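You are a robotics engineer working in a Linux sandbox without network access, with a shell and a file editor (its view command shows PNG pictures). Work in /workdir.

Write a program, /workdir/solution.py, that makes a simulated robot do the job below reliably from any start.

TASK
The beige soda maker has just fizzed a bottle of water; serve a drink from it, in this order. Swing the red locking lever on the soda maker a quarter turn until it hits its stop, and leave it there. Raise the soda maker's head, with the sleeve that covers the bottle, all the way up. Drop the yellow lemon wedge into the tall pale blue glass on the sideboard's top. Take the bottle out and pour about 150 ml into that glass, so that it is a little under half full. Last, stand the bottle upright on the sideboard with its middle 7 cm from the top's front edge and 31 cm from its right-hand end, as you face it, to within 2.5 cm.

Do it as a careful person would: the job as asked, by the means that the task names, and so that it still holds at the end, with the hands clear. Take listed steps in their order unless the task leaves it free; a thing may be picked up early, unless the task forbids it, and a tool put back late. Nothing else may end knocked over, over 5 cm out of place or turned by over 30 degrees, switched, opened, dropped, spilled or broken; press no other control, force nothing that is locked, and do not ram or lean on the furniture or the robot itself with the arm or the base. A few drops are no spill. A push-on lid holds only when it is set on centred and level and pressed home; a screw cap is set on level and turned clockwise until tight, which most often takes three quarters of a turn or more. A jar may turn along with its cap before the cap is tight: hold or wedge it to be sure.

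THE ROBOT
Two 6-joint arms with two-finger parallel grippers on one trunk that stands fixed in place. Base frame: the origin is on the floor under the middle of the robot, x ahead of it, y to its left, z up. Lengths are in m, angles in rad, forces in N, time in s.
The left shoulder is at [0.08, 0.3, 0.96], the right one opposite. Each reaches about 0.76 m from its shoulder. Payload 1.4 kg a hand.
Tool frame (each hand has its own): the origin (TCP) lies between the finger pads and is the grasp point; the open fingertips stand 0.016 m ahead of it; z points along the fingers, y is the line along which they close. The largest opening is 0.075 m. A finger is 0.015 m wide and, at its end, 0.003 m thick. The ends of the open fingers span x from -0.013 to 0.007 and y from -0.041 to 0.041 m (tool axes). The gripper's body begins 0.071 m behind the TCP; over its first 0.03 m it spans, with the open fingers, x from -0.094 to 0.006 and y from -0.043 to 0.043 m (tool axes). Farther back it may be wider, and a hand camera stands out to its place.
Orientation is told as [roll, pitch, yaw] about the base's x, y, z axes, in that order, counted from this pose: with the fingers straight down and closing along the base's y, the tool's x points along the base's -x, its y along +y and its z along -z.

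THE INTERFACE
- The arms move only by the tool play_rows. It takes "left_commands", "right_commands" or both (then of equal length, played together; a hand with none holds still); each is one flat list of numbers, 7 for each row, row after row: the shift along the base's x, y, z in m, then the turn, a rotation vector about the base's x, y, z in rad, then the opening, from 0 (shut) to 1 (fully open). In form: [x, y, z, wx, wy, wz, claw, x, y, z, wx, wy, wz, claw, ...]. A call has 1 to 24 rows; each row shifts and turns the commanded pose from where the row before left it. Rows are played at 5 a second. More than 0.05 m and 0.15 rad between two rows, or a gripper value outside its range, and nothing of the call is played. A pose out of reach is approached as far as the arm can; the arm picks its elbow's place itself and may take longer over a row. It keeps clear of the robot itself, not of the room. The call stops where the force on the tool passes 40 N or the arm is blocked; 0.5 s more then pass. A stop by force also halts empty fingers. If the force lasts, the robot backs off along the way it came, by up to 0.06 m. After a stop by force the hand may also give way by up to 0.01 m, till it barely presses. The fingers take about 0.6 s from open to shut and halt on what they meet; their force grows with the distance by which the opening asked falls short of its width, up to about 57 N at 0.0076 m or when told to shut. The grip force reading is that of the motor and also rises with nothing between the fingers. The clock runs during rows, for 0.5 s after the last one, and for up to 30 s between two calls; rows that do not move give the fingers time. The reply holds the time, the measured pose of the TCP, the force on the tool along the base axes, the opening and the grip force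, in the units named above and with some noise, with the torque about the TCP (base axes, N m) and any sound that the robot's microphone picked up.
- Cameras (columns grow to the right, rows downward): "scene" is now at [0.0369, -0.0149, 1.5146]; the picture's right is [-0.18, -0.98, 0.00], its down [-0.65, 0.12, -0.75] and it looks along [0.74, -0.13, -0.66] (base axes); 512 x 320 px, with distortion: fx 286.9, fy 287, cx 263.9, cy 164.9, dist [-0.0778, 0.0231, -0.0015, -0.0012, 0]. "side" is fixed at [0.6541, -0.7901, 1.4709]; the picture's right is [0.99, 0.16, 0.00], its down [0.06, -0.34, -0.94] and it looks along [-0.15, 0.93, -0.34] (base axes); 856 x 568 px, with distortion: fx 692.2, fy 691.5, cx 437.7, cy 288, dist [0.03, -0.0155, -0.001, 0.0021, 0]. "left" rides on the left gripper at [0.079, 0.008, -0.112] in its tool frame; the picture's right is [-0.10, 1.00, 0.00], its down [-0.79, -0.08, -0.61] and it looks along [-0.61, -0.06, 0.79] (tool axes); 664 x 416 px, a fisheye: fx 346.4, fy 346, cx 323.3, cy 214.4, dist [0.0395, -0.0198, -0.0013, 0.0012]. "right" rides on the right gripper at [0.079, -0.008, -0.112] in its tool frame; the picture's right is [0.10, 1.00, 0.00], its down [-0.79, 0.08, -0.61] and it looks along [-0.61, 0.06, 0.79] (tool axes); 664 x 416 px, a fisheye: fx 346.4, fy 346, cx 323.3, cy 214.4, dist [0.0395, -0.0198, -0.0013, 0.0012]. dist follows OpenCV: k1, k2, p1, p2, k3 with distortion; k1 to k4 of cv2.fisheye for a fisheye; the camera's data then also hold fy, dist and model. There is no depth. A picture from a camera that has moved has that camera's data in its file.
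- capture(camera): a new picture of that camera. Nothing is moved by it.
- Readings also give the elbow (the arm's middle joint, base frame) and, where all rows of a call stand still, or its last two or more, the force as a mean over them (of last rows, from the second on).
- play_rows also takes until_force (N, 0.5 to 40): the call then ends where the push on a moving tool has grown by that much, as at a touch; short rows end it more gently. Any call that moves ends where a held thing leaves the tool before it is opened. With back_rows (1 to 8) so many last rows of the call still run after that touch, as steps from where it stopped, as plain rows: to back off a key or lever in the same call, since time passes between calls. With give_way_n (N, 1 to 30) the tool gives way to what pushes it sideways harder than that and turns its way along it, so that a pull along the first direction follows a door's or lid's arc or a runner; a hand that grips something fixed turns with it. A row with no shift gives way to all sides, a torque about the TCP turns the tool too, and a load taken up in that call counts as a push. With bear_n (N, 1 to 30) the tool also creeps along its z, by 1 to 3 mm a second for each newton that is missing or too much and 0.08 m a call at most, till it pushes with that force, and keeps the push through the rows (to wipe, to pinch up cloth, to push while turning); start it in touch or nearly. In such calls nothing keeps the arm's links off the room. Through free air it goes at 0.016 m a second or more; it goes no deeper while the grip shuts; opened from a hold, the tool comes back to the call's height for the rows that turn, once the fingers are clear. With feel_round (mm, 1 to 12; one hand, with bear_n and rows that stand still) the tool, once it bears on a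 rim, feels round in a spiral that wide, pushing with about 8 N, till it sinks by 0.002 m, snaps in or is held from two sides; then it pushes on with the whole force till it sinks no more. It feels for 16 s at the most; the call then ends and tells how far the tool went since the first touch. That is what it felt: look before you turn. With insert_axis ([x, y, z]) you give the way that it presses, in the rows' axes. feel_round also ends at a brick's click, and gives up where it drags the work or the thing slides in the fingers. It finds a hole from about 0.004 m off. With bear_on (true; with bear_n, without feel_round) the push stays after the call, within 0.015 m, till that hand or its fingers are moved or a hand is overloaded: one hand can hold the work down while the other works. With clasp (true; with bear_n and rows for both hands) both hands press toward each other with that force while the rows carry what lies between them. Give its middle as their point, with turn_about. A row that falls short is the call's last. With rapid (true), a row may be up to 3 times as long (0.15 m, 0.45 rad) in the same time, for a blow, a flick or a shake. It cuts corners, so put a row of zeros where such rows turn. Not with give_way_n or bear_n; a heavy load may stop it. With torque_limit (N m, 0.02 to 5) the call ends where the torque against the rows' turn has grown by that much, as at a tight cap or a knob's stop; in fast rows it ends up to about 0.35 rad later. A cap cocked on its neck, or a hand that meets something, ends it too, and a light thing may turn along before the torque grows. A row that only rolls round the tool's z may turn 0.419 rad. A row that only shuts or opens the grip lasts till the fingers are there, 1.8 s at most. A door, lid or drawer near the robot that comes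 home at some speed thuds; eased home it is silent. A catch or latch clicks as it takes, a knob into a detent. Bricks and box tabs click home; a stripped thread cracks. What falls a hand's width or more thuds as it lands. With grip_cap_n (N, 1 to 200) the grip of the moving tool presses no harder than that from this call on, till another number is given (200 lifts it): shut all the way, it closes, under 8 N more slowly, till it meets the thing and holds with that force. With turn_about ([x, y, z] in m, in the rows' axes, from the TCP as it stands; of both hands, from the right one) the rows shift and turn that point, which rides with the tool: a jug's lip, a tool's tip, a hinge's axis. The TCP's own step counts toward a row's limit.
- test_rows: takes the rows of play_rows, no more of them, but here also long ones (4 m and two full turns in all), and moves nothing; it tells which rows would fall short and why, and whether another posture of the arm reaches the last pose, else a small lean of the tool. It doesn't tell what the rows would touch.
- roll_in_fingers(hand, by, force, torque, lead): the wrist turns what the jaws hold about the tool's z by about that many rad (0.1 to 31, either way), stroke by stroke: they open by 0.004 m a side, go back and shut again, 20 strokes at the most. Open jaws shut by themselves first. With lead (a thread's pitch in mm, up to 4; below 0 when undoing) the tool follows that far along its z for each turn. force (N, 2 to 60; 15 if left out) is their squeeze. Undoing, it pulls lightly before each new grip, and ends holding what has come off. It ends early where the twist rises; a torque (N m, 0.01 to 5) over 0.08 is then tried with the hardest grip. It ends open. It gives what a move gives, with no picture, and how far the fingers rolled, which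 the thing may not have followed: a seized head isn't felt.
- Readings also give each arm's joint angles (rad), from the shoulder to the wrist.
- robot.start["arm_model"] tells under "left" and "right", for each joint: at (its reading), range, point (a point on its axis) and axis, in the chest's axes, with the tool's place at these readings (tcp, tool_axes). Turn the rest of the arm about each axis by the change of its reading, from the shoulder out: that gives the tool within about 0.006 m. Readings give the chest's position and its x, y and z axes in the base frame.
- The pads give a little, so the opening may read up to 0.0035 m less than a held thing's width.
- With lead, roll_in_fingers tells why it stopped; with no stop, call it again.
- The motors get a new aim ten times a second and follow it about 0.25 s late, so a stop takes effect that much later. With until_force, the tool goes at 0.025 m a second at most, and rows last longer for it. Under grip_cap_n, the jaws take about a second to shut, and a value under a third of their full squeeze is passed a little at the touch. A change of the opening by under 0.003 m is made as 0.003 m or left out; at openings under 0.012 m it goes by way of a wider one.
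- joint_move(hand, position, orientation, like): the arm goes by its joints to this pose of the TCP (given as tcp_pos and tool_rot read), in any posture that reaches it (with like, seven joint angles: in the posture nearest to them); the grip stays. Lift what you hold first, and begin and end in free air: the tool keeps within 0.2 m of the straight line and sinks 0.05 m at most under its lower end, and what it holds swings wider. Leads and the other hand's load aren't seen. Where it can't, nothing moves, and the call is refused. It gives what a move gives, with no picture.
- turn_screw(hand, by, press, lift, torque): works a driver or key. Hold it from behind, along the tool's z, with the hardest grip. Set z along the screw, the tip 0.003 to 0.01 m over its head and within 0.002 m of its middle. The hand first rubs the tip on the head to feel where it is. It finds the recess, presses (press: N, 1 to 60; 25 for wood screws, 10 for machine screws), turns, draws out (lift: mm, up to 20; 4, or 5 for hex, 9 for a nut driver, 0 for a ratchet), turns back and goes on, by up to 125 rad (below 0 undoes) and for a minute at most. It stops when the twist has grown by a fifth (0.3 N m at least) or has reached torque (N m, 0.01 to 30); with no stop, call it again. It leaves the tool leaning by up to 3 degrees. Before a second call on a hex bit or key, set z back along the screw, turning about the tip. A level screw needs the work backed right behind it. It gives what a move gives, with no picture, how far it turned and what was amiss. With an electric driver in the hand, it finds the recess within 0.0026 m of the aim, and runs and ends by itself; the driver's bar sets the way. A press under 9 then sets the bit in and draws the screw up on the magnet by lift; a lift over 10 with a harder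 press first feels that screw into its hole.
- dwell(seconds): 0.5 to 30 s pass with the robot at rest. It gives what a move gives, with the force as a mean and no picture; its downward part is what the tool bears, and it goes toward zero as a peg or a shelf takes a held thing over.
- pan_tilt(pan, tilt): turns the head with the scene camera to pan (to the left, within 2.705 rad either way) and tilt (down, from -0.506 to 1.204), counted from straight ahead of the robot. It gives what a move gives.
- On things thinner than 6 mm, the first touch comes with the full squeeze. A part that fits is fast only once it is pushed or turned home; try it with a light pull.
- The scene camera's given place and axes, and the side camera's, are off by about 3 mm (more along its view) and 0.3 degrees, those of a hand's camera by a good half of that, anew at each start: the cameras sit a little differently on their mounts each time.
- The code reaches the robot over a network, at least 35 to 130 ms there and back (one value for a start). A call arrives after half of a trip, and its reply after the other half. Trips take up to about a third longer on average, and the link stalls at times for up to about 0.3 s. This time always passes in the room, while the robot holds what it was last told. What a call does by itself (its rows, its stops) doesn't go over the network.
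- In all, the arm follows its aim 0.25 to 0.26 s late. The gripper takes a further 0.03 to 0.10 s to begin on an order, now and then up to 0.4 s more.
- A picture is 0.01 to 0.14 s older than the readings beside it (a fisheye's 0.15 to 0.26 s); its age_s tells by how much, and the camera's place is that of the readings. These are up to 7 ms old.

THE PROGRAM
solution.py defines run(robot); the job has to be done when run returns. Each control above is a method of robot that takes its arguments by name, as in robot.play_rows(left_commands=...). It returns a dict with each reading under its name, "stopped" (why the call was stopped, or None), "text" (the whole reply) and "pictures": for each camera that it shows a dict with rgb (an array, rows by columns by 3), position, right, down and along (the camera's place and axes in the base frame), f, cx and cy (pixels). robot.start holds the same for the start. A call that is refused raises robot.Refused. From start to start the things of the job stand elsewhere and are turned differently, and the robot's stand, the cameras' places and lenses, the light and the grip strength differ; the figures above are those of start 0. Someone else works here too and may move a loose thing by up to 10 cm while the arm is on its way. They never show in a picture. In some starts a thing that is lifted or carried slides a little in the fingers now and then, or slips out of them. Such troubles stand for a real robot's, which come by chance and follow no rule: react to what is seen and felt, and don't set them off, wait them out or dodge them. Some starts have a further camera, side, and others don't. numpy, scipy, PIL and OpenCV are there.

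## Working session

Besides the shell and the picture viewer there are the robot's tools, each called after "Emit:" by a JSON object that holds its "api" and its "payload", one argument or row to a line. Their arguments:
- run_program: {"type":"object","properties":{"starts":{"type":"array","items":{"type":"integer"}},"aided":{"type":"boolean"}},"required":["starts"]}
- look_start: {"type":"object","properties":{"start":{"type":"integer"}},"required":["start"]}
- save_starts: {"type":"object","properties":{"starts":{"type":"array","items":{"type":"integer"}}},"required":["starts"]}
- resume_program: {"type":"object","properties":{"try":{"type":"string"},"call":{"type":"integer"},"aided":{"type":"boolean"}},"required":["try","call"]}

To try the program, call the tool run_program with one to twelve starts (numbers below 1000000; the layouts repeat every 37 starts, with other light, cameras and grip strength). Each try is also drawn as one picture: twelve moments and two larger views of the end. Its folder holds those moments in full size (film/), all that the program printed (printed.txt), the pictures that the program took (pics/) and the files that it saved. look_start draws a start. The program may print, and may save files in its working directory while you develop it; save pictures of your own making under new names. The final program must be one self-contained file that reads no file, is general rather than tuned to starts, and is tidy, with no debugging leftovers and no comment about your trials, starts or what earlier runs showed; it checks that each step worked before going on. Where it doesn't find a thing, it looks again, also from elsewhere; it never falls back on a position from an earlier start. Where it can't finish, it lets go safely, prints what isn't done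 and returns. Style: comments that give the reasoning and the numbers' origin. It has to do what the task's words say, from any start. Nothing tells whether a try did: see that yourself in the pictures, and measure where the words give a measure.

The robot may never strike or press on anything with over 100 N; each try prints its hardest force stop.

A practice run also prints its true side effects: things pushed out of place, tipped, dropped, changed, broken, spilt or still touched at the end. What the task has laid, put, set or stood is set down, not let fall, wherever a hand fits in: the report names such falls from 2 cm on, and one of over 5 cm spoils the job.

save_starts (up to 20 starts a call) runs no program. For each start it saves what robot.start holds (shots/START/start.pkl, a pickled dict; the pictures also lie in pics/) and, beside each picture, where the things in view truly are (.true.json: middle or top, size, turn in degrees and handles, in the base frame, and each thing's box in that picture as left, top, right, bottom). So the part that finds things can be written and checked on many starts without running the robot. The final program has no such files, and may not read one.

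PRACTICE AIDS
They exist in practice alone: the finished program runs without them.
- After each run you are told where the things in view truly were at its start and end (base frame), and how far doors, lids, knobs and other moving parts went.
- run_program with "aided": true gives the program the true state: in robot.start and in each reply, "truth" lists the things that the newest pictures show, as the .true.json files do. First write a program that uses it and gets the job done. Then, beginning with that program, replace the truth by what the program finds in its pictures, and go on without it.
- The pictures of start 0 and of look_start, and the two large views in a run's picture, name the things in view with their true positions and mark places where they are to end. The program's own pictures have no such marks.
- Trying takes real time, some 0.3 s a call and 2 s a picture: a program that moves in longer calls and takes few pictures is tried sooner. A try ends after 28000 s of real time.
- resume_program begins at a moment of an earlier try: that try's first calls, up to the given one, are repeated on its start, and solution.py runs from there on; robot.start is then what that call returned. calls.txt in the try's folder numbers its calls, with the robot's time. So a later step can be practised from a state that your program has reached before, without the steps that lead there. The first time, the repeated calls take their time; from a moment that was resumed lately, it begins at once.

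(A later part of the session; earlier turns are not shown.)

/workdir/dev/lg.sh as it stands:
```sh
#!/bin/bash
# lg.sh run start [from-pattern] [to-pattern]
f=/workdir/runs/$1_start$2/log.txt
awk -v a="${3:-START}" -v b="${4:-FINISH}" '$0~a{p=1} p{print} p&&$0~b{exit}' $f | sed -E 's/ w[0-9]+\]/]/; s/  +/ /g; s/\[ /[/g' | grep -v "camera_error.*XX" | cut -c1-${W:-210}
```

```bash
cd /workdir; cat src/80_bottle.py src/90_run.py; cat dev/harness.py
```

```text
# ---------------------------------------------------------------- the bottle
# Its body is wider than the jaws open, so it is held by the neck, with the fingers pointing a little up.

GRIP_PITCH = deg(8)
MOUTH = np.array([-0.009, 0.0, 0.009])  # its mouth in the tool frame, with the fingers just above its cone
WANTED = 150.0                          # ml
GOAL = [0.07, 0.31, TOP]                # from the top's front edge and from its right-hand end
# While it tilts (degrees): how far its mouth is short of the glass's middle and above the rim, and the hand's turn.
# Turned round the neck, the lower finger slopes down to the glass, so that no water runs back along it.
# From about 25 degrees on, the bottle's weight would swivel it in the fingers.
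POUR_PATH = np.array([[0, 0.12, 0.13, 0], [30, 0.07, 0.12, 0], [55, 0.03, 0.10, 6], [72, 0.018, 0.07, 15],
                      [79, 0.014, 0.05, 15], [83, 0.013, 0.045, 15]])


class Grip:
    """How the bottle sits in the hand: its mouth shifted by x[:3] in the tool frame, and swivelled by x[3]."""

    def __init__(self, x=np.zeros(4)):
        self.slid, self.mouth = x[0], MOUTH + x[:3]
        self.axes = aim(0, GRIP_PITCH - x[3])  # the tool's, while the bottle is upright

    def place(self, points):
        """Points of the bottle, from its foot, in the tool frame."""
        return self.mouth + (points - BOTTLE_H * UP) @ self.axes

    def balls(self):
        heights, radii = np.array([0.03, 0.06, 0.09, 0.12, 0.15, 0.185, 0.215]), [0.042] * 5 + [0.028, 0.018]
        return np.c_[self.place(heights[:, None] * UP), radii]

    def standing(self, foot, yaw):
        """The hand's pose with the bottle upright on that spot."""
        R = about(2, yaw) @ self.axes
        return foot + BOTTLE_H * UP - R @ self.mouth, R

    def pouring(self, glass, yaw, hand, tilt):
        """The hand's pose when it has rolled to its left (hand 1) or right."""
        out = heading(yaw + hand * QUARTER)
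        short, high, turned = (np.interp(np.degrees(tilt), POUR_PATH[:, 0], POUR_PATH[:, k]) for k in (1, 2, 3))
        R = turn(tilt * np.cross(UP, out)) @ about(2, yaw + hand * deg(turned)) @ self.axes
        return glass - short * out + (RIM + high) * UP - R @ self.mouth, R


def sight_grip(work, arm):
    """See how the bottle sits now, since it may slide. The neck leaves it some 0.017 m to do so."""
    view, (p, R) = arm.look(), arm.pose()

    def shape(x):
        return {name: p + Grip(x).place(solid) @ R.T for name, solid in {**BOTTLE, **NECK}.items()}

    guesses = np.array([[slid, 0, 0, swivel] for slid in (0, 0.006, 0.012, 0.018) for swivel in (0, -0.08, 0.08)])
    fit = max((settle(view, shape, guess, guess * [1, 0, 0, 0], np.array([0.01, 0.002, 0.001, 0.05]), (5, 3, 1.8, 1.1))
               for guess in guesses), key=lambda fit: fit.score)
    if fit.score > GOOD_FIT - 0.2:  # from this close, the clear bottle's edges are faint
        work.grip = Grip(fit.x)
        arm.load = work.grip.balls()


def weight(work):
    return 0.0098 * (work.fill + 60) * UP  # the empty bottle weighs about 60 g


def room_with_bottle(work, arm, poses, blocks):
    return clearance(arm.side, poses, np.vstack([hand_balls(arm.side, 0.035), work.grip.balls()]), blocks).min()


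def plan_pour(work, arm):
    """The side of the glass that the bottle comes from is the better one, as it is carried less far."""
    plans, start = [], arm.meant()[0] if work.bottle is None else work.bottle + BOTTLE_H * UP
    for off, hand in itertools.product(deg(np.arange(-50, 51, 10)), (1, -1)):
        yaw = bearing(arm.side, work.glass) + off
        poses = [work.grip.pouring(work.glass, yaw, hand, tilt) for tilt in deg([0, 15, 30, 45, 60, 75, 92])]
        cost = 0.3 * abs(off) + 0.4 * np.linalg.norm(poses[0][0] - start)
        plans.append(Plan(arm, 0.035, poses, cost, yaw=yaw, hand=hand))
    blocks, glass = work.blocks("bottle", "glass", "top"), [post(work.glass, GLASS_R, TOP, RIM)]
    return work.choose(plans, lambda plan: min(room_with_bottle(work, arm, plan.poses, blocks) - 0.01,
                                               room_with_bottle(work, arm, plan.poses[:4], glass)),
                       wanted=0.012, least_spare=0.015)


def plan_stand(work, arm, foot):
    plans = [Plan(arm, FULL_GAP, [work.grip.standing(foot + up * UP, yaw) for up in (0, 0.04)], 0.3 * abs(off),
                  foot=foot, yaw=yaw)
             for off in deg(np.arange(-50, 51, 10)) for yaw in [bearing(arm.side, foot) + off]]
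    blocks = work.blocks("bottle", "top")
    return work.choose(plans, lambda plan: min(
        room_with_bottle(work, arm, plan.poses, blocks),
        plan.gaps(blocks, [backed(plan.poses[0], by) for by in (0, 0.05, 0.1)]).min()), wanted=0.01, least_spare=0.012)


def plan_take(work):
    """Under the nozzle it has 0.007 m to rise, so it slides off the maker's base first, and not to the top's very edge.

    A hand that can also pour comes first."""
    foot, plans = work.bottle, []
    ends = [foot + 0.035 * UP] if foot[2] == TOP else [
        work.maker.place(-0.125 * heading(out) + (BASE_TOP + 0.012) * UP) for out in deg(np.arange(-45, 76, 15))]
    for arm in work.arms:
        then = plan_stand(work, arm, work.top.place(GOAL)) if is_poured(work) else plan_pour(work, arm)
        for off, end in itertools.product(deg(np.arange(-50, 51, 10)), ends):
            yaw = bearing(arm.side, foot) + off
            free = foot + 0.01 * UP if foot[2] == TOP else foot - 0.033 * heading(yaw)
            cost = 0.3 * abs(off) + 0.05 * (1 + level(end - free) @ heading(yaw))
            cost += (then.cost if then else 2.5) + 4 * max(0.07 - work.top.local(end)[0], 0)
            plans.append(Plan(arm, FULL_GAP, [work.grip.standing(spot, yaw) for spot in (foot, free, end)], cost))
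    blocks, above = work.blocks("bottle", "base", "top", "head"), work.maker.head_blocks()

    def room(plan):
        way_in, way_out = [backed(plan.poses[0], by) for by in (0, 0.03, 0.06, 0.1)], along(plan.poses, 0.02)
        return min(plan.gaps(blocks + above, way_in).min(), room_with_bottle(work, plan.arm, way_out, blocks),
                   gaps_to(above, way_out, hand_balls(plan.arm.side, 0.035)).min())

    return work.choose(plans, room, wanted=0.008, least_spare=0.012)


def take_bottle(work):
    work.grip = Grip()
    plan = plan_take(work)
    if not plan:
        raise Trouble("no hand gets at the bottle")
    arm, heavy = plan.arm, weight(work)
    work.approach(plan)
    arm.set_gap(0, grip_cap_n=200)
    if not -0.004 < arm.gap() - 2 * NECK_R < 0.008:  # a little low, the fingers meet the cone
        raise Trouble("the fingers missed the bottle's neck")
    # The soft arm is told to bear the weight, and somewhat more against its own friction.
    arm.holds, arm.load, arm.push_at = "bottle", work.grip.balls(), work.grip.place(0.08 * UP)
    arm.goal, work.bottle = arm.read(), None
    offset, rows = arm.meant()[0] - plan.poses[0][0], []
    for (p, R), speed, share in zip(plan.poses, (0.03, 0.04, 0.06), (0.89, 1.07, 1.22)):
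        rows += arm.rows_through([(p + offset, R)], speed, share * heavy)
    arm.play(rows)


def tilt_to(work, plan, tilt, push=None):
    plan.arm.carry([work.grip.pouring(work.glass, plan.yaw, plan.hand, tilt)], push)


def watch_glass(work, arm):
    """The ml in the glass, or None if no water shows. The same picture keeps the bottle's mouth over the glass."""
    view, solids = arm.look(), moved(GLASS, work.glass)
    fit = seek(view, lambda x: as_seen(solids, view.eye, x), np.zeros((1, 6)), np.repeat([0.003, 0.012], 3), 16, 2)
    if fit.score < GOOD_FIT - 0.06:  # the stream and the water hide some of its edges
        raise Trouble("the glass went out of sight")
    arm.learn(view, fit.x)
    return water_in(view, work.glass)


def let_run(work, plan, tilt, onset, most):
    """Tilt on until the water in the glass, with what is still to come, makes the amount. Returns the last tilt.

    By the bottle's shape, a degree lets out some 33 ml, over about 2.5 s. The tilt is known only to a degree
    or so, so it grows slowly, and what is seen in the glass tells when to stop."""
    then, before, waited = 0.0, None, 0
    for _ in range(25):
        tilt_to(work, plan, tilt)
        ml, now = watch_glass(work, plan.arm), plan.arm.readings["time_s"]
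        if ml:
            work.poured, rate = ml, np.clip((ml - before) / (now - then), 0, 30) if before else 15
            if ml + 12 + 0.5 * rate > WANTED:  # some 12 ml follow while the bottle tilts back
                break
            if ml + 2.5 * rate < WANTED:
                tilt += deg(0.6)
        elif tilt < most:
            tilt = min(tilt + deg(1.5 if tilt < onset else 0.7), most)
        elif (waited := waited + 1) > 2:
            break
        then, before = now, ml
    return tilt


def pour(work, plan):
    arm, full = plan.arm, work.fill + work.poured
    onset, most = tilt_that_leaves(work.fill) + deg(0.5), tilt_that_leaves(full - WANTED) + deg(2)
    steps = [tilt for tilt in deg([30, 55]) if tilt < onset - deg(20)]
    try:
        for tilt in steps + [onset - deg(14)]:
            tilt_to(work, plan, tilt)
        work.fix_by_glass(arm)
        sight_grip(work, arm)
        if needs_new_grip(work, 0.009):
            raise Trouble("the bottle slid in the fingers")
        tilt_to(work, plan, onset - deg(7))
        arm.trim(0.005, 2)
        tilt = onset - deg(2)
        # Each round ends with a look at still water. If none shows yet, the bottle tilts less than the hand.
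        for further in deg([0, 2, 4, 6]):
            tilt = let_run(work, plan, tilt, onset, most + further)
            tilt_to(work, plan, tilt - deg(8))
            arm.robot.dwell(seconds=0.7)
            work.poured = watch_glass(work, arm) or work.poured
            if work.poured > WANTED - 15:
                break
            tilt -= deg(0.3)
    finally:
        work.fill = full - work.poured
        if not arm.has_lost_it():
            for tilt in steps[::-1] + [0]:
                tilt_to(work, plan, tilt, 1.25 * weight(work))
    if not is_poured(work):
        raise Trouble("too little water shows in the glass")


def stand_bottle(work, plan):
    arm, work.plan = plan.arm, plan
    work.travel(arm, plan.poses[1])
    work.fix(arm, FAR_OFF)
    sight_grip(work, arm)
    p, R = work.grip.standing(plan.foot, plan.yaw)
    arm.carry([(p + 0.018 * UP, R)])
    arm.trim(0.006, 2)
    work.fix(arm)
    # With the push taken off, the bottle's own weight sets it down. With nothing under it, it sinks by 0.02 m.
    down, bearing_it = (p - 0.002 * UP, R), arm.push
    arm.play([row for push in (bearing_it, 1.5 * UP, -0.5 * UP) for row in arm.rows_through([down], 0.04, push)]
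             + [STILL])
    if arm.miss()[0][2] > 0.011:
        arm.carry([plan.poses[1]], bearing_it)
        raise Trouble("the bottle doesn't meet the top")
    p, R = arm.pose()
    work.bottle = (p + R @ work.grip.place(0 * UP)) * [1, 1, 0] + TOP * UP
    arm.let_go(FULL_GAP)
    arm.follow([(p - 0.1 * level(R[:, 2]) + 0.02 * UP, R)], 0.1, push=0 * UP)
    work.park(arm)
    work.locate_bottle()


def plan_stand_aside(work, arm, for_other=True):
    """A place to stand the bottle for the while, apart from where it is to end, and in reach of the other hand."""
    spots = [work.top.place([a, b, TOP]) for a in (0.06, 0.09, 0.12) for b in np.arange(0.08, 0.7, 0.03)]
    blocks, hands, pairs = work.blocks("top"), [arm, work.other(arm) if for_other else arm], []
    for foot in spots:
        if np.linalg.norm(foot - work.top.place(GOAL)) > 0.055 and distance_to(blocks, foot + 0.01 * UP) > 0.06:
            pairs.append([plan_stand(work, hand, foot) for hand in hands])
    return min(filter(all, pairs), key=lambda pair: pair[0].cost + pair[1].cost, default=[None])[0]


def is_poured(work):
    return work.poured > WANTED - 25


def needs_new_grip(work, leeway):
    """Held by little more than its lip, it may break out when tilted. If it keeps sliding, that is risked."""
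    work.slides += work.grip.slid > leeway
    return work.grip.slid > leeway and work.slides < 4


def pour_drink(work):
    if not work.holder("bottle"):
        take_bottle(work)
    arm = work.holder("bottle")
    plan = work.plan = plan_pour(work, arm)
    if plan:
        work.travel(arm, plan.poses[0])
        sight_grip(work, arm)
        if not needs_new_grip(work, 0.006):
            return pour(work, plan)
    aside = plan_stand_aside(work, arm, for_other=not plan)
    if not aside:
        raise Trouble("the bottle can't be brought to the glass")
    stand_bottle(work, aside)


def is_in_place(work):
    """Of the 0.025 m allowed, 0.009 m are kept back for the errors in seeing the bottle and the top's corner."""
    return work.bottle is not None and np.linalg.norm(work.bottle - work.top.place(GOAL)) < 0.016


def put_bottle_in_place(work):
    if not work.holder("bottle"):
        take_bottle(work)
    arm = work.holder("bottle")
    plan = plan_stand(work, arm, work.top.place(GOAL)) or plan_stand_aside(work, arm)
    if not plan:
        raise Trouble("the bottle can't be brought to its place")
    stand_bottle(work, plan)


# ---------------------------------------------------------------- the job

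Step = collections.namedtuple("Step", "name is_done attempt goes vital", defaults=[True])
STEPS = [Step("swing the lever to its stop", lambda work: work.maker.lever == QUARTER or work.maker.lift >= LOOSE,
              swing_lever, 8),
         Step("loosen the maker's head", lambda work: work.maker.lift >= LOOSE, squeeze_head, 4),
         Step("raise the maker's head", lambda work: work.maker.lift == HEAD_TRAVEL, lift_head, 4),
         Step("leave the lever at its stop", lambda work: work.maker.lever == QUARTER, swing_lever, 2, vital=False),
         Step("drop the lemon wedge into the glass", lambda work: work.lemon_served, serve_lemon, 7),
         Step("pour the drink", is_poured, pour_drink, 8),
         Step("stand the bottle in its place", is_in_place, put_bottle_in_place, 5)]


def steps_left(work):
    return [step for step in STEPS if work.maker is None or not step.is_done(work)]


def work_through(work):
    """Always go at the first step that isn't done. Only one that the others don't depend on may be given up."""
    goes, reason = collections.Counter(), "it didn't work"
    while steps := [step for step in steps_left(work) if step.vital or goes[step] < step.goes]:
        step, work.plan = steps[0], None
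        if goes[step] == step.goes:
            raise Trouble(reason)
        goes[step] += 1
        try:
            step.attempt(work)
            work.failed = []
        except Trouble as trouble:
            reason = str(trouble)
            work.failed += [work.plan] if work.plan else []
            with contextlib.suppress(Trouble):  # the next go, with what is known so far, may still work
                work.back_off()
                work.look_round()
            if work.bottle is not None and not work.bottle_is_inside():
                work.locate_bottle()  # if it stands nowhere, it is no use going on


def clear_hands(work):
    """Set down what a hand still holds, and take both hands away."""
    work.failed = []
    with contextlib.suppress(Trouble):
        if work.holder("wedge"):
            lay_lemon_down(work, work.pick)
        if arm := work.holder("bottle"):
            plan = plan_stand(work, arm, work.top.place(GOAL)) or plan_stand_aside(work, arm, for_other=False)
            if plan:
                stand_bottle(work, plan)
    with contextlib.suppress(Trouble):
        work.park(*work.arms)


def run(robot):
    work = Workplace(robot)
    try:
        work.survey()
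        work_through(work)
    except Trouble as trouble:
        print(f"Given up, because {trouble}.")
    clear_hands(work)
    for step in steps_left(work):
        print(f"Not done: {step.name}.")


# ================================================================ development harness
import sys, time, pickle, traceback, copy
sys.path.insert(0, '/workdir/dev')
from rec import Rec
_run = run
REC = None
def _mm(v): return np.round(np.asarray(v) * 1000).astype(int)
def _truth():
    T = REC.T; out = []
    if 'soda maker catch' in T: out.append(f"lever {T['soda maker catch']['now']:.0f} pivot {_mm(T['soda maker catch']['pivot'][:2])}")
    if 'soda maker head' in T: out.append(f"lift {135 - 1000 * T['soda maker head']['now']:.0f}")
    for n in ('lemon wedge', 'tall glass', 'soda bottle'):
        if n in T: out.append(f"{n.split()[-1]} {_mm(T[n]['centre'])}")
    return ' '.join(out)
def _describe(r):
    p, Rm = r.poses[0]; z = Rm[:, 2]; st = stance_of(r.arm.side, [r.poses[0]])[0]
    return (f"{r.arm.side[0]} c{r.cost:.2f} room {r.room*1000:.0f} spare {r.spare*1000:.0f} p {_mm(p)} az {np.degrees(azimuth(z)):.0f} pitch {np.degrees(np.arcsin(z[2])):.0f} wyaw {np.degrees(st[4]):.0f} roll {np.degrees(st[5]):.0f} gap {r.gap:.3f} "
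            + ' '.join(f"{k}={np.round(getattr(r, k), 3)}" for k in ('margin', 'width', 'hand') if hasattr(r, k)) + (f' F {np.linalg.norm(r.pushes, axis=1).round(1)}' if hasattr(r, 'pushes') else '') + (f" end {np.degrees(r.angles[-1]):.0f}" if hasattr(r, 'angles') else ''))
_depth = [0]
def _wrap_plan(name):
    f = globals()[name]
    def g(*a, **k):
        _depth[0] += 1
        try: r = f(*a, **k)
        finally: _depth[0] -= 1
        if not _depth[0]: REC.say(' ', name, _describe(r) if r else 'NONE')
        return r
    globals()[name] = g
for _n in [n for n in list(globals()) if n.startswith('plan_')]: _wrap_plan(_n)
def _wrap(owner, name, show=None, tag=False):
    f = getattr(owner, name, None) if owner else globals().get(name)
    if f is None: return
    def g(*a, **k):
        old = REC.tag
        if tag: REC.tag = name
        try: r = f(*a, **k)
        finally: REC.tag = old
        if show:
            s = show(r, *a)
            if s: REC.say('   ', name, s)
        return r
    setattr(owner, name, g) if owner else globals().__setitem__(name, g)
def _fit(r, *a): return f"score {r.score:.2f} n {len(r.hits)} shift {_mm(r.x[:3])} turn {np.degrees(r.x[3:6]).round(1)}" + (f" value {r.x[6]:.4f} +- {r.error[6]:.4f} part {r.part('flag'):.2f} {r.part('head'):.2f} | {_truth()}" if len(r.x) > 6 and r.error is not None else '')
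_wrap(None, 'camera_error', _fit); _wrap(None, 'fit_moving', _fit)
_learn = Arm.learn
def learn(arm, view, x):
    p = arm.pose()[0]; _learn(arm, view, x)
    REC.say('      learn', arm.side[0], f"cap {REC.n} moved {_mm(arm.pose()[0] - p)} total {_mm(arm.pose()[0] - arm.read()[0])} {np.degrees(turn_of(arm.pose()[1] @ arm.read()[1].T)).round(1)} at {_mm(arm.pose()[0])}")
Arm.learn = learn
_wrap(Arm, 'trim', lambda r, arm, *a: f"miss {_mm(arm.miss()[0])} {np.degrees(arm.miss()[1]).round(1)} lead {_mm(arm.lead[0])}")
_wrap(Arm, 'set_gap', lambda r, arm, gap, *a: f"{gap:.3f} -> {arm.gap():.4f} F {arm.value('grasp_force')} miss {_mm(arm.miss()[0])}")
_wrap(None, 'touch_down', lambda r, arm, pose, *a: f"at {_mm(r[0] - pose[0])} miss {_mm(arm.miss()[0])}")
_wrap(None, 'find_lemon', lambda r, *a: f"{r and (_mm(r.origin), round(np.degrees(r.yaw)))} true {REC.T.get('lemon wedge') and (_mm(REC.T['lemon wedge']['centre']), REC.T['lemon wedge'].get('yaw'))}")
_wrap(None, 'find_glass', lambda r, *a: f"{None if r is None else _mm(r)} true {REC.T.get('tall glass') and _mm(REC.T['tall glass']['centre'])}")
_wrap(None, 'find_near', lambda r, *a: f"{None if r is None else _mm(r)} | {_truth()}")
_wrap(None, 'bottle_holds', lambda r, *a: f"{r}")
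_wrap(None, 'tilt_to', lambda r, work, plan, tilt, *a: f"{np.degrees(tilt):.1f} miss {_mm(plan.arm.miss()[0])} {np.degrees(plan.arm.miss()[1]).round(1)} bottle {REC.T.get('soda bottle', {}).get('tilt', '')}")
_wrap(None, 'watch_glass', lambda r, *a: f"{r and round(r)} cap {REC.n}", True)
_wrap(Workplace, 'locate_glass', lambda r, w: f"floor change {np.subtract(*np.percentile(w.glass_floor - _floor.pop(), [85, 15])) if _floor else 0:.2f}" + (_floor.append(w.glass_floor) or ''))
_floor = []
_wrap(Workplace, 'locate_maker', lambda r, w: f"{_mm(w.maker.place(PIVOT))} {np.degrees(w.maker.yaw):.1f} | {_truth()}")
for _n in ('fix', 'measure', 'fix_by_glass', 'look_for'): _wrap(Workplace, _n, None, True)
for _n in ('sight_lemon',): _wrap(None, _n, None, True)
exec(open('/workdir/dev/extra.py').read())
def _logged(attempt):
    def at(w):
        REC.say('BEGIN', attempt.__name__); WORK[:] = [w]
        try: attempt(w)
        except Trouble as e: REC.say('TROUBLE', attempt.__name__, e, '|', _truth()); SEQ.append(f"{attempt.__name__}!({e})"); raise
        REC.say('END', attempt.__name__, '|', _truth()); SEQ.append(f"{attempt.__name__[:5]}{REC.last['time_s']:.0f}")
        if attempt.__name__ in ('swing_lever', 'squeeze_head') and 'soda maker catch' in REC.T: SEQ[-1] += f"<{REC.T['soda maker catch']['now']:.0f}>"
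    return at
STEPS[:] = [s._replace(attempt=_logged(globals()[s.attempt.__name__])) for s in STEPS[:globals().get('LAST', 9)]]
WORK = []
SEQ = []
def run(robot):
    global REC
    REC = Rec(robot)
    REC.say('START', _truth())
    try: _run(REC)
    except Exception: REC.say(traceback.format_exc()); SEQ.append(traceback.format_exc()[-200:])
    w = WORK and WORK[0]
    if w and w.poured and w.bottle is not None:
        left = bottle_holds(w.picture(), w.bottle)
        SEQ.append(f"| seen {w.poured:.0f} ml, bottle {w.fill + w.poured:.0f} -> {left and round(left)}")
        g = REC.T.get('goal of soda bottle')
        if g: SEQ.append(f"goal err {_mm(w.top.place(GOAL) - g['centre'])[:2]}")
    REC.say('FINISH', _truth())
    print(' '.join(SEQ), f"w{time.time() - REC.t0:.0f}")
_wrap(None, 'sight_grip', lambda r, w, arm: f"mouth {_mm(w.grip.mouth - MOUTH)} swivel {np.degrees(GRIP_PITCH - np.arcsin(w.grip.axes[2, 2])):.1f} gap {arm.gap():.4f} tilt {REC.T.get('soda bottle', {}).get('tilt', '')}", True)
```

```bash
cd /workdir; cat dev/g_t4.py; cat dev/g_data.py; ls /tmp/gdata.pkl; cat dev/t_wplan.py
```

```text
from g_test import *
import lib,inspect
src=inspect.getsource(lib.Outline.steps).replace('0.04 ** 2','FAINT[0] ** 2');import textwrap
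lib.FAINT=[0.04];exec(textwrap.dedent(src),lib.__dict__);lib.Outline.steps=lib.steps
SOL={**BOTTLE,**NECK,**ring(0.021,0.212,0.0007)};sp=np.array([0.005,0.002,0.003,0.07])
def allfits(a):
    d,faint=a;lib.FAINT[0]=faint
    v=view_of(d);shape=lambda x:{n:Grip(x).place(s) for n,s in SOL.items()}
    G=np.array([[sl,0,dz,sw] for sl in (-0.002,0.005,0.012) for dz in ((-0.006,0.001) if d['gap']>0.0325 else (-0.024,-0.017)) for sw in deg([-12,-4,4,12,20,28])])
    return [(lambda f:(f.x,f.score,Grip(f.x).place(0.115*UP)-d['loc']))(settle(v,shape,g,g*[1,0,1,1],sp,(5,3,1.8,1.1))) for g in G]
for faint in (0.04,0.02,0.012):
  t=time.time();A=Pool(2).map(allfits,[(d,faint) for d in D]);B=[max(a,key=lambda r:r[1]) for a in A];E=np.array([b[2] for b in B])*1000;ok=np.abs(E).max(1)<12
  print('faint',faint,'bad',(~ok).sum(),E[ok].mean(0),E[ok].std(0),'score %.2f %.2f'%(np.mean([b[1] for b in B]),min(b[1] for b in B)),'cpu %.1f'%((time.time()-t)*2/len(D)))
  for d,a in zip(D,A):
    good=[r for r in a if np.abs(r[2]).max()<0.010];bad=[r for r in a if np.abs(r[2]).max()>0.014]
    b=max(bad,key=lambda r:r[1]);g=max(good,key=lambda r:r[1]) if good else None
    if g is None or g[1]-b[1]<0.05: print('  ',d['f'][14:34],'truth %.2f'%d['score'],'good',g and ((g[0][:3]*1000).round(),round(np.degrees(g[0][3])),round(g[1],2)),'bad',(b[0][:3]*1000).round(),round(np.degrees(b[0][3])),round(b[1],2),(b[2]*1000).round())
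# in-hand bottle pictures with the true place of the bottle's middle in the tool frame
import sys;sys.path[:0]=['/workdir','/workdir/dev']
from offs import *
import re
from multiprocessing import Pool
def one(f):
    d=f.rsplit('/',1)[0];c=pickle.load(open(f,'rb'));n=int(re.search(r'cap(\d+)',f)[1]);a=arm_of(c);T=c['T']
    txt=open(d+'/log.txt').read()
    tot=[(int(m[1]),np.array(m[2].split(),float)/1000,deg(np.array(m[3].split(),float))) for m in re.finditer(r'learn '+a.side[0]+r' cap (\d+) moved \[.*?\] total \[(.*?)\] \[(.*?)\]',txt)]
    _,dp,dw=min(tot,key=lambda t:abs(t[0]-n+0.1))
    # the camera's mount, from an earlier picture with open fingers
    for g in sorted(glob.glob(d+f'/cap*_{a.side}_fix.pkl'))[:6]:
        cc=pickle.load(open(g,'rb'));b=arm_of(cc);b.camera=a.camera;b.in_tool_frame(cc['cam']);a.camera=b.camera
    v=a.in_tool_frame(c['cam']);tool=View(c['cam']);tool.eye,tool.axes,tool.hidden=v.eye.copy(),v.axes.copy(),v.hidden.copy()
    p,R=a.read();p,R=p+dp,turn(dw)@R
    v.correct(p+R@v.eye-v.eye,R)
    m=maker_of(T)
    sol={**m.solids(False),**moved(GLASS,np.r_[T['tall glass']['centre'][:2],0])}
    fit=camera_error(v,sol,0.008,0.025);tw=turn(fit.x[3:6]);p,R=v.eye+fit.x[:3]+tw@(p-v.eye),tw@R
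    return dict(f=f,side=a.side,gap=a.gap(),eye=tool.eye,axes=tool.axes,hidden=tool.hidden,loc=(np.array(T['soda bottle']['centre'])-p)@R,score=fit.score,n=len(fit.hits),R=R,tilt=T['soda bottle']['tilt'])
fs=[f for f in sorted(glob.glob('/workdir/runs/04[24]*/cap*sight_grip*')) if 'start27' not in f or int(re.search(r'cap(\d+)',f)[1])<130]
D=Pool(2).map(one,fs);pickle.dump(D,open('/tmp/gdata.pkl','wb'))
for d in D: print(d['f'][14:36],d['side'][0],'score %.2f n %d'%(d['score'],d['n']),(d['loc']*1000).round(),'sw %.0f'%np.degrees(np.arctan2(*(d['loc']-MOUTH)[[2,0]])-np.arctan2(*Grip().place(np.array([0,0,BOTTLE_H-1])) [[2,0]])),d['tilt'])
/tmp/gdata.pkl
# planning bench: the wedge moved about, in all layouts
import re
import sys;sys.path[:0]=['/workdir/dev']
from fake import *
from multiprocessing import Pool
def one(i):
    out=[];rng=np.random.default_rng(i+int(sys.argv[2]) if len(sys.argv)>2 else i)
    for k in range(int(sys.argv[1])):
        r=Robot(i);r.cpu={};r.inside_plan=False;r.bad=[];r.seq=[]
        w=S.Workplace(r);w.survey();w.maker.lever=S.QUARTER;w.maker.lift=S.HEAD_TRAVEL;w.park(*w.arms)
        x,y,yaw=r.L['lemon']
        while k:
            d=rng.uniform(0.04,0.1)*S.heading(rng.uniform(0,7));p=np.r_[x,y,0.867]+d
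            if S.distance_to(w.blocks('top'),p)>0.026 and w.top.local(p)[0]>0.03: r.L['lemon']=(p[0],p[1],yaw+rng.uniform(-0.4,0.4));break
        L=r.L['lemon'];seq=[]
        for go in range(5):
            n=len(r.log)
            try: S.serve_lemon(w);w.failed=[];res=''
            except S.Trouble as e:
                res='!'+str(e);w.failed+=[w.plan] if w.plan else []
                try: w.back_off();w.park(*[a for a in w.arms if not a.holds])
                except S.Trouble as e: res+='!!'+str(e)
            seq.append(' '.join(l.strip() for l in r.log[n:] if 'plan_drop' not in l)+res)
            if w.lemon_served or 'no hand' in res: break
        loc=w.maker.local(np.r_[L[:2],0]);d=min(np.linalg.norm(np.r_[L[:2],0.96]-S.mount(h)) for h in S.SIDE)
        out.append((i,k,w.lemon_served,len(seq),f"{i}/{k} loc {(loc[:2]*1000).round()} d {d*1000:.0f} yaw {np.degrees(L[2]-w.maker.yaw)%180:.0f}",seq,set(r.bad)))
    return out
pl=S.pull_lemon
def pull(w,plan,lemon):
    pl(w,plan,lemon);d=plan.poses[1][0]-plan.poses[0][0];Lm=w.robot.L['lemon'];far=plan.gap>0 or abs(plan.poses[0][1][2,1])>0.3
    w.robot.L['lemon']=(*(np.array(Lm[:2])+(d*(1-0.012/np.linalg.norm(d)) if far else 0.012*S.unit(d))[:2]),Lm[2] if far else S.azimuth(d)+0.3)
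S.pull_lemon=pull
A=sum(Pool(2).map(one,range(37),1),[]);pickle.dump(A,open('/tmp/wplan.pkl','wb'))
print(len(A),'served',sum(a[2] for a in A),'goes',np.bincount([a[3] for a in A]))
for a in A:
    if a[3]>1 or not a[2] or a[6]: print('OK ' if a[2] else 'BAD',a[4],a[6] or '',' || '.join(re.sub(r'(room|spare|wyaw) \S+ |plan_','',s)[:150] for s in a[5])[:420])
```

```bash
cd /workdir; cat dev/sub.py dev/all.sh dev/fake_patch.py; cat dev/rec.py; ls dev | head -100
```

```text
def sub(f,a,b,n=1):
    f='/workdir/src/'+f if not f.startswith('/') else f
    s=open(f).read();assert s.count(a)>=1,(f,a)
    if n==1: assert s.count(a)==1,(f,a,s.count(a))
    open(f,'w').write(s.replace(a,b))
def between(f,a,b,new):
    f='/workdir/src/'+f if not f.startswith('/') else f
    s=open(f).read();i=s.index(a);j=s.index(b,i);open(f,'w').write(s[:i]+new+s[j:])
cd /workdir; ./build.sh dev/harness.py; cd dev; export OMP_NUM_THREADS=1; (python3 fake.py "range(0,37,2)" -v > /tmp/f0.txt 2>&1 &  python3 fake.py "range(1,37,2)" -v > /tmp/f1.txt 2>&1; wait); grep -hE "^[0-9]+ t|^Not|Error|Trace" /tmp/f0.txt /tmp/f1.txt | sort -n | cut -c1-260 | sed 's/calls.*cpu/cpu/'
S.find_maker=lambda v:(S.Maker(*R.L['maker']),np.zeros(6))
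S.find_top=lambda v,m:S.Frame(*R.L['top'])
S.bottle_holds=lambda v,f:400.
S.find_glass=lambda v,s:R.L['glass']
S.find_lemon=lambda v,ok:R.L['lemon'] and S.Frame(*R.L['lemon'])
S.find_near=lambda v,so,foot,w:R.work.maker.place([0.1,0.26,0.86]) if so is S.FILTER else foot
W.locate_maker=lambda w:w.picture()
def fix(w,arm,off=None,solids=None): R.t+=1;return arm.look()
W.fix=fix
def measure(w,arm,name,expected,off=None): R.t+=1.5;arm.look();return expected,0.01
W.measure=measure
S.touch_down=lambda arm,pose:(arm.follow([pose],0.05,rest=1),pose)[1]
lg=S.Arm.let_go
def let_go(arm,gap):
    p,Rm=arm.pose()
    if arm.holds=='wedge': R.L['lemon']=None if p[2]>0.95 else (*(p+Rm@S.PINCH)[:2],S.azimuth(Rm@(arm.load[-1,:3]-arm.load[0,:3])))
    lg(arm,gap)
S.Arm.let_go=let_go
S.floor_colours=lambda v,g:np.arange(10.)*(R.L['lemon'] is None)
S.seek=lambda *a,**k:S.Fit(np.zeros(6),np.ones(100))
def water_in(v,g):
    R.w=getattr(R,'w',0)+18
    return R.w if R.w>60 else None
S.water_in=water_in
S.sight_grip=lambda w,a:a.look()
W.read_lever=lambda w:w.picture()
# development only: logs calls and keeps pictures with the truth
import pickle,time,sys,glob,os
import numpy as np
np.set_printoptions(precision=4,suppress=True,linewidth=200)
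def key(r): return (round(r.get('time_s',0),1),tuple(r['left_tcp_pos']),tuple(r['right_tcp_pos']))
class Rec:
    def __init__(s,robot):
        s._r=robot;s.t0=time.time();s.start=robot.start;s.Refused=robot.Refused;s.n=0;s.calls=0;s.f=open('log.txt','w');s.last=dict(robot.start);s.tag=''
        s.T={};s.take(robot.start.get('truth',[]));s.raw=open('raw.txt','w');s.snap=None;s.states=open('states.pkl','wb')
    def take(s,L):
        for t in L:
            if t.get('centre',[0,0,0])[2]<1.45: s.T[t['name']]=t
    def say(s,*a): print(f"[{s.calls} {s.last.get('time_s',0):.0f}s w{time.time()-s.t0:.0f}]",*a,file=s.f,flush=True)
    def restored(s):
        if 'left_tcp_pos' not in s.start: return None
        k=key(s.start);out=None
        for f in sorted(glob.glob('/workdir/runs/*/states.pkl')):
            with open(f,'rb') as h:
                try:
                    while 1:
                        kk,st=pickle.load(h)
                        if -0.1<k[0]-kk[0]<1.5 and np.abs(np.array(kk[1:])-k[1:]).max()<0.0012: out=st
                except Exception: pass
        return out
    def __getattr__(s,name):
        f=getattr(s._r,name)
        def call(**kw):
            r=f(**kw);s.calls+=1;s.last.update(r)
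            s.take(r.get('truth',[]))
            if s.snap and 'left_tcp_pos' in r: pickle.dump((key(r),s.snap()),s.states);s.states.flush()
            print(s.calls,name,{k:(len(v)//7 if k.endswith('commands') else v) for k,v in kw.items()},r['text'].replace('\n',' | '),file=s.raw,flush=True)
            extra=[l for l in r['text'].split('\n') if not l.startswith(('left_','right_','chest','head','time_s','left joints','right joints','stops so far','taken'))]
            if extra and name!='test_rows': s.say('   !!',extra)
            if name=='capture':
                c=kw['camera'];s.n+=1
                pickle.dump({'cam':r['pictures'][c],'read':{k:v for k,v in s.last.items() if k not in('pictures','truth')},'T':dict(s.T),'name':c,'tag':s.tag,'call':s.calls},open(f'cap{s.n:02d}_{c}_{s.tag}.pkl','wb'))
            return r
        return call
__pycache__
all.sh
calib.py
crop.py
devlib.py
e1.py
e_both.py
exp_common.py
extra.py
fake.py
fake_patch.py
fit.py
fric.py
g_data.py
g_show.py
g_t2.py
g_t3.py
g_t4.py
g_test.py
harness.py
kin.py
lag.py
layouts.pkl
lev.py
lev2.py
lev3.py
lev4.py
lev5.py
lever_search.py
lg.sh
lib.py
mklay.py
model.py
moves.py
offs.py
ov.py
raw.py
rec.py
refit.py
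rw.py
shape.json
shape1.json
show.py
sub.py
t1.py
t2.py
t_dls.py
t_fb.py
t_fill.py
t_filter.py
t_filter2.py
t_filter3.py
t_front.py
t_g0.py
t_headlever.py
t_held.py
t_held2.py
t_held3.py
t_inglass.py
t_lever.py
t_lever2.py
t_meas.py
t_mount.py
t_mount2.py
t_mount3.py
t_pick.py
t_play.py
t_read.py
t_scene.py
t_sq.py
t_survey.py
t_top.py
t_w0.py
t_wide.py
t_wide2.py
t_wplan.py
truth.py
```

```bash
cd /workdir; cat dev/g_test.py | head -30; for d in runs/04[0-4]*/; do echo -n "$(basename $d): "; awk '/plan_take/{f=1} f&&/set_gap 0.000/{printf "%s F%s; ", $7, $9; f=0}' $d/log.txt; echo -n " | "; grep -o "sight_grip mouth.*gap [0-9.]*" $d/log.txt | sed 's/sight_grip mouth //; s/swivel/sw/' | tr '\n' ';' | cut -c1-220; echo; done 2>/dev/null | grep -v ":  | $"
```

```text
import sys;sys.path[:0]=['/workdir','/workdir/dev']
from offs import *
import time
from multiprocessing import Pool
D=pickle.load(open('/tmp/gdata.pkl','rb'))
def view_of(d):
    v=View(pickle.load(open(d['f'],'rb'))['cam']);v.eye,v.axes,v.hidden=d['eye'],d['axes'],d['hidden'];return v
ring=lambda r,h,t=0.0005:{"clear ring":lathe((r,h-t),(r,h+t))}
def fit_one(a):
    d,SOL,spread,k=a;v=view_of(d);t=time.process_time()
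    shape=lambda x:{n:Grip(x).place(s) for n,s in SOL.items()}
    G=np.array([[sl,0,dz,sw] for sl in (-0.003,0.003,0.009,0.015) for dz in (-0.024,-0.016,-0.008,0,0.005) for sw in deg([-16,-8,0,8,16,24])])
    m=np.array([edge_match(v,shape(g)) for g in G])
    fits=[settle(v,shape,g,g*[1,0,1,1],np.array(spread),(5,3,1.8,1.1)) for g in G[np.argsort(-m)[:k]]]
    f=max(fits,key=lambda f:f.score)
    return f.x,f.score,Grip(f.x).place(0.115*UP)-d['loc'],time.process_time()-t
def test(name,SOL,spread,k=8,show=False):
    R=Pool(2).map(fit_one,[(d,SOL,spread,k) for d in D]);E=np.array([r[2] for r in R])*1000;S=np.array([r[1] for r in R])
    ok=np.abs(E).max(1)<12
    print(name,'bad',(~ok).sum(),'mean',E[ok].mean(0),'sd',E[ok].std(0),'score %.2f min %.2f'%(S.mean(),S.min()),'cpu %.1f'%np.mean([r[3] for r in R]),'bad scores',S[~ok].round(2).tolist(),flush=True)
    if show:
        for d,r in zip(D,R): print(d['f'][14:34],(r[0][:3]*1000).round(),'sw %.0f'%np.degrees(r[0][3]),'%.2f'%r[1],(r[2]*1000).round())
    return R
if __name__=='__main__':
    sp=[0.005,0.002,0.005,0.07]
    test('cone+neck',{**BOTTLE,**NECK},sp)
    for r,h in ((0.0195,0.213),(0.0195,0.215),(0.0185,0.213)): test(f'ring {r} {h}',{**BOTTLE,**NECK,**ring(r,h)},sp)
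042_start10: 0.0351 F56.0;  | [-1  0  0] sw 0.7 gap 0.0351;[ 1 -1  0] sw 3.3 gap 0.0348;[0 1 0] sw 6.9 gap 0.0346;

042_start14: 0.0358 F52.4;  | [-2  2  0] sw 6.2 gap 0.0347;[-3  3  0] sw 6.8 gap 0.0347;[12  2  0] sw 6.0 gap 0.0344;

042_start20: 0.0392 F58.7; 0.0348 F59.2;  | [ 1 -2  0] sw 3.5 gap 0.0352;[ 1 -2  0] sw 3.5 gap 0.0348;[ 6 -2  0] sw 9.4 gap 0.0344;[-8  2  1] sw 1.3 gap 0.0348;

042_start26: 0.0351 F60.1;  | [6 0 0] sw 2.8 gap 0.0345;[4 2 1] sw 5.3 gap 0.0345;[4 2 1] sw 4.7 gap 0.0345;

042_start3: 0.0346 F60.1; 0.0000 F40.6;  | 
042_start33: 0.0348 F53.9;  | [0 0 0] sw 0.0 gap 0.0345;[-1 -2  0] sw -0.4 gap 0.0347;[-2 -3 -1] sw 1.8 gap 0.0345;

042_start7: 0.0353 F51.1;  | [0 0 0] sw 0.0 gap 0.0350;[0 0 0] sw 0.0 gap 0.0348;[-3 -3  0] sw 6.2 gap 0.0348;

044_start12: 0.0365 F57.9; 0.0359 F57.1;  | [-1  0  1] sw 7.5 gap 0.0349;[ 3 -1  0] sw 6.9 gap 0.0347;[ 3 -1  0] sw 6.9 gap 0.0347;[-5  0  0] sw 1.0 gap 0.0359;

044_start17: 0.0377 F54.7;  | [0 0 0] sw 0.0 gap 0.0350;[3 2 0] sw 6.4 gap 0.0347;[0 1 1] sw 9.8 gap 0.0347;

044_start21: 0.0362 F52.6;  | [0 0 1] sw -1.6 gap 0.0359;[-2  0 -1] sw -1.0 gap 0.0355;[-3 -1  0] sw 0.3 gap 0.0350;

044_start27: 0.0352 F50.2; 0.0344 F50.3;  | [0 0 0] sw 0.0 gap 0.0308;[0 0 0] sw 0.0 gap 0.0304;[0 0 0] sw 0.0 gap 0.0296;[0 0 0] sw 0.0 gap 0.0296;[0 0 0] sw 0.0 gap 0.0292;[0 0 0] sw 0.0 gap 0.0292;[0 0 0] sw 0.0 gap 0.0292;[0 0 0] sw 0.0 gap 0.0292;[0 0 0] sw 0

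044_start28: 0.0350 F52.6;  | [-1 -1  0] sw 2.7 gap 0.0347;[5 1 0] sw 6.6 gap 0.0347;[5 3 0] sw 9.9 gap 0.0347;

044_start3: 0.0346 F60.0;  | [0 0 0] sw 0.0 gap 0.0346;[ 7 -1  0] sw -0.6 gap 0.0347;[ 2 -2  0] sw 5.4 gap 0.0346;

044_start34: 0.0352 F53.2;  | [ 1 -1 -2] sw 2.7 gap 0.0351;[ 1 -1 -2] sw 2.7 gap 0.0351;[-1 -1 -1] sw 1.9 gap 0.0350;

044_start5: 0.0357 F55.7; 0.0351 F56.0;  | [0 0 1] sw 1.0 gap 0.0357;[0 0 1] sw 1.0 gap 0.0345;[0 0 1] sw 1.0 gap 0.0345;[-1  2  0] sw 0.2 gap 0.0351;
```

```bash
cd /workdir; ls runs/044_start27/ | grep -E "cap4[0-9]"; W=170 bash dev/lg.sh 044 27 plan_take | grep -v camera_error | head -50; cat dev/offs.py | head -30
```

```text
cap400_scene_look_for.pkl
cap401_side_look_for.pkl
cap402_scene_.pkl
cap40_scene_look_for.pkl
cap41_scene_.pkl
cap42_scene_look_for.pkl
cap43_scene_look_for.pkl
cap44_right_fix.pkl
cap45_right_fix.pkl
cap46_right_sight_grip.pkl
cap47_right_fix.pkl
cap48_right_sight_grip.pkl
cap49_right_watch_glass.pkl
[92 176s] plan_take l c0.38 room 15 spare 69 p [703 178 1094] az -11 pitch 8 wyaw -0 roll -0 gap 0.075 
[94 181s] learn l cap 38 moved [5 -3 -1] total [8 5 -11] [1.5 1.4 1.3] at [632 188 1092]
[95 184s] trim miss [-1 0 0] [-0.1 0. -0. ] lead [1 -1 2]
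[96 184s] learn l cap 39 moved [-1 0 -2] total [8 5 -13] [1.5 1.3 0.9] at [674 184 1092]
[97 186s] trim miss [-1 0 0] [-0.1 0.3 0.4] lead [1 -1 2]
[98 188s] set_gap 0.000 -> 0.0352 F 50.2 miss [-1 0 -1]
[99 192s] !! ['stopped in row 15 (left hand): the held thing left the tool; the commanded pose is now the measured one']
[99 192s] TROUBLE pour_drink the left hand was stopped: stopped in row 15 (left hand): the held thing left the tool; the commanded pose is now the measured one | lever 89
[100 193s] set_gap 0.040 -> 0.0400 F 0.2 miss [0 0 0]
[103 198s] locate_maker [760 118 1185] 0.3 | lever 89 pivot [755 112] lift 135 wedge [542 -43 876] glass [552 -40 925] bottle [580 191 978]
[104 198s] fit_moving score 0.71 n 207 shift [0 0 0] turn [-0.1 -0.1 0. ] value 1.5370 +- 0.1151 part 0.86 0.79 | lever 89 pivot [755 112] lift 135 wedge [542 -43 876] gl
[105 198s] find_glass [557 -35 0] true [552 -40 925]
[105 198s] locate_glass floor change 0.02
[106 198s] find_again [602 203 860] | lever 89 pivot [755 112] lift 135 wedge [542 -43 876] glass [552 -40 925] bottle [580 191 978]
[106 198s] BEGIN pour_drink
[106 198s] plan_take r c0.39 room 73 spare 19 p [597 198 1080] az 43 pitch 8 wyaw 0 roll 0 gap 0.075 
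[108 205s] learn r cap 44 moved [0 8 2] total [0 8 2] [-0.9 -1.7 -1.5] at [536 152 1078]
[110 208s] trim miss [0 0 0] [0.1 -0.1 -0. ] lead [2 0 2]
[111 208s] learn r cap 45 moved [2 0 -1] total [1 8 1] [-1. -1.8 -1.7] at [577 178 1079]
[112 210s] trim miss [-1 0 -1] [-0.1 0.1 0.1] lead [2 0 2]
[113 211s] set_gap 0.000 -> 0.0344 F 50.3 miss [1 -2 -4]
[114 213s] plan_pour r c0.13 room 42 spare 41 p [493 67 1110] az 28 pitch 8 wyaw -17 roll -2 gap 0.035 hand=-1
[118 217s] sight_grip mouth [0 0 0] swivel 0.0 gap 0.0308 tilt 6
[120 219s] tilt_to 30.0 miss [-2 -1 1] [0.2 -1.1 -0. ] bottle 30
[121 220s] tilt_to 55.0 miss [-1 -2 0] [-0.2 -0.7 -0.4] bottle 54
[122 221s] tilt_to 71.3 miss [1 -2 4] [0.2 -1.3 -0.5] bottle 68
[123 221s] learn r cap 47 moved [-5 1 -2] total [-1 7 -2] [-2.8 -1.4 -2.2] at [530 -11 1054]
[124 221s] sight_grip mouth [0 0 0] swivel 0.0 gap 0.0304 tilt 68
[125 223s] tilt_to 78.3 miss [-2 0 -1] [0.2 -0.9 0.1] bottle 75
[125 223s] trim miss [-2 0 -1] [0.2 -0.9 0.1] lead [2 0 2]
[126 224s] tilt_to 83.3 miss [0 -1 0] [0.2 -1.4 -0.3] bottle 79
[127 224s] learn r cap 49 moved [-1 -1 2] total [-1 7 -1] [-2.7 -1.8 -2.3] at [538 -17 1037]
[127 224s] watch_glass None cap 49
[128 225s] tilt_to 84.8 miss [1 -1 2] [0.2 -1.4 -0.3] bottle 80
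[129 225s] learn r cap 50 moved [2 -1 0] total [1 6 -2] [-2.5 -1.7 -2.2] at [540 -19 1034]
[129 225s] watch_glass None cap 50
[130 226s] tilt_to 86.3 miss [-1 0 2] [0.2 -1.4 -0.2] bottle 82
[131 226s] learn r cap 51 moved [1 -1 -2] total [2 5 -4] [-2.5 -1.1 -2.2] at [541 -19 1032]
[131 226s] watch_glass None cap 51
[132 227s] tilt_to 87.0 miss [0 -1 3] [-0.1 -1.9 -0.1] bottle 82
[133 227s] learn r cap 52 moved [0 1 0] total [1 6 -4] [-2.4 -1. -2.2] at [539 -17 1033]
[133 227s] watch_glass None cap 52
[134 228s] tilt_to 87.7 miss [0 -1 3] [0.1 -1.5 -0.2] bottle 83
[135 228s] learn r cap 53 moved [-1 0 0] total [0 6 -4] [-2.3 -0.9 -2.3] at [538 -17 1033]
[135 228s] watch_glass None cap 53
[136 230s] tilt_to 88.4 miss [0 0 3] [-0. -1.5 0.1] bottle 84
[137 230s] learn r cap 54 moved [2 0 0] total [2 6 -3] [-2.4 -1. -2.2] at [540 -19 1034]
[137 230s] watch_glass None cap 54
[138 231s] tilt_to 89.1 miss [-1 0 1] [-0.1 -1.3 0.2] bottle 84
[139 231s] learn r cap 55 moved [1 0 -1] total [3 5 -4] [-2.5 -0.8 -2.3] at [541 -18 1034]
import sys,pickle,glob;sys.path[:0]=['/workdir','/workdir/dev']
from lib import *
np.set_printoptions(precision=1,suppress=True,linewidth=200)
def maker_of(T):
    c=T['soda maker catch'];h=T['soda maker head'];d=np.array(c['pivot'][:2])-h['handles'][0][:2]
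    yaw=np.arctan2(d[1],d[0])-np.arctan2(-0.058,0.114)
    if abs(wrap(4*yaw+np.pi)%np.pi)<0.04 or abs(wrap(4*yaw+np.pi)%np.pi)>np.pi-0.04: yaw=deg(45*round(np.degrees(yaw)/45))
    o=np.array(c['pivot'])-about(2,yaw)@PIVOT
    m=Maker(o[0],o[1],yaw);m.lever=deg(c['now']);m.lift=0.135-h['now'];return m
class Fake:
    def __init__(s,c): s.c=c;s.start={"pictures":{c["name"]:c["cam"]}}
    def capture(s,camera): return {'pictures':{camera:s.c['cam']}}
def arm_of(c): return Arm(Fake(c),dict(c['read']),c['name'])
if __name__=='__main__':
  out=[]
  for f in sorted(glob.glob('/workdir/runs/*/cap*_left_*.pkl')+glob.glob('/workdir/runs/*/cap*_right_*.pkl')):
    c=pickle.load(open(f,'rb'))
    if 'soda maker head' not in c['T'] or 'soda maker catch' not in c['T']: continue
    try: a=arm_of(c);m=maker_of(c['T'])
    except Exception as e: continue
    v=a.look();D=m.solids()
    fit=seek(v,lambda x:as_seen(D,v.eye,x),np.zeros(6),np.r_[[0.015]*3,[0.05]*3],70)
    if fit.score<0.56 or len(fit.hits)<200: continue
    a.learn(v,fit.x);q,qt=joints_for(a.side,[a.read(),a.pose()])[0]
    out.append((f.split('/')[-2].split('start')[1],a.side,q,a.read(),a.pose(),np.array(a.value('force')),f))
    print(f.split('/')[-2][:3],out[-1][0],a.side[0],f.split('_')[-1][:-4].ljust(7),round(fit.score,2),'q',np.degrees(q).round(0),'d',np.degrees(qt-q),'sh',a.shift*1000,flush=True)
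  pickle.dump(out,open('/tmp/offs.pkl','wb'))
```

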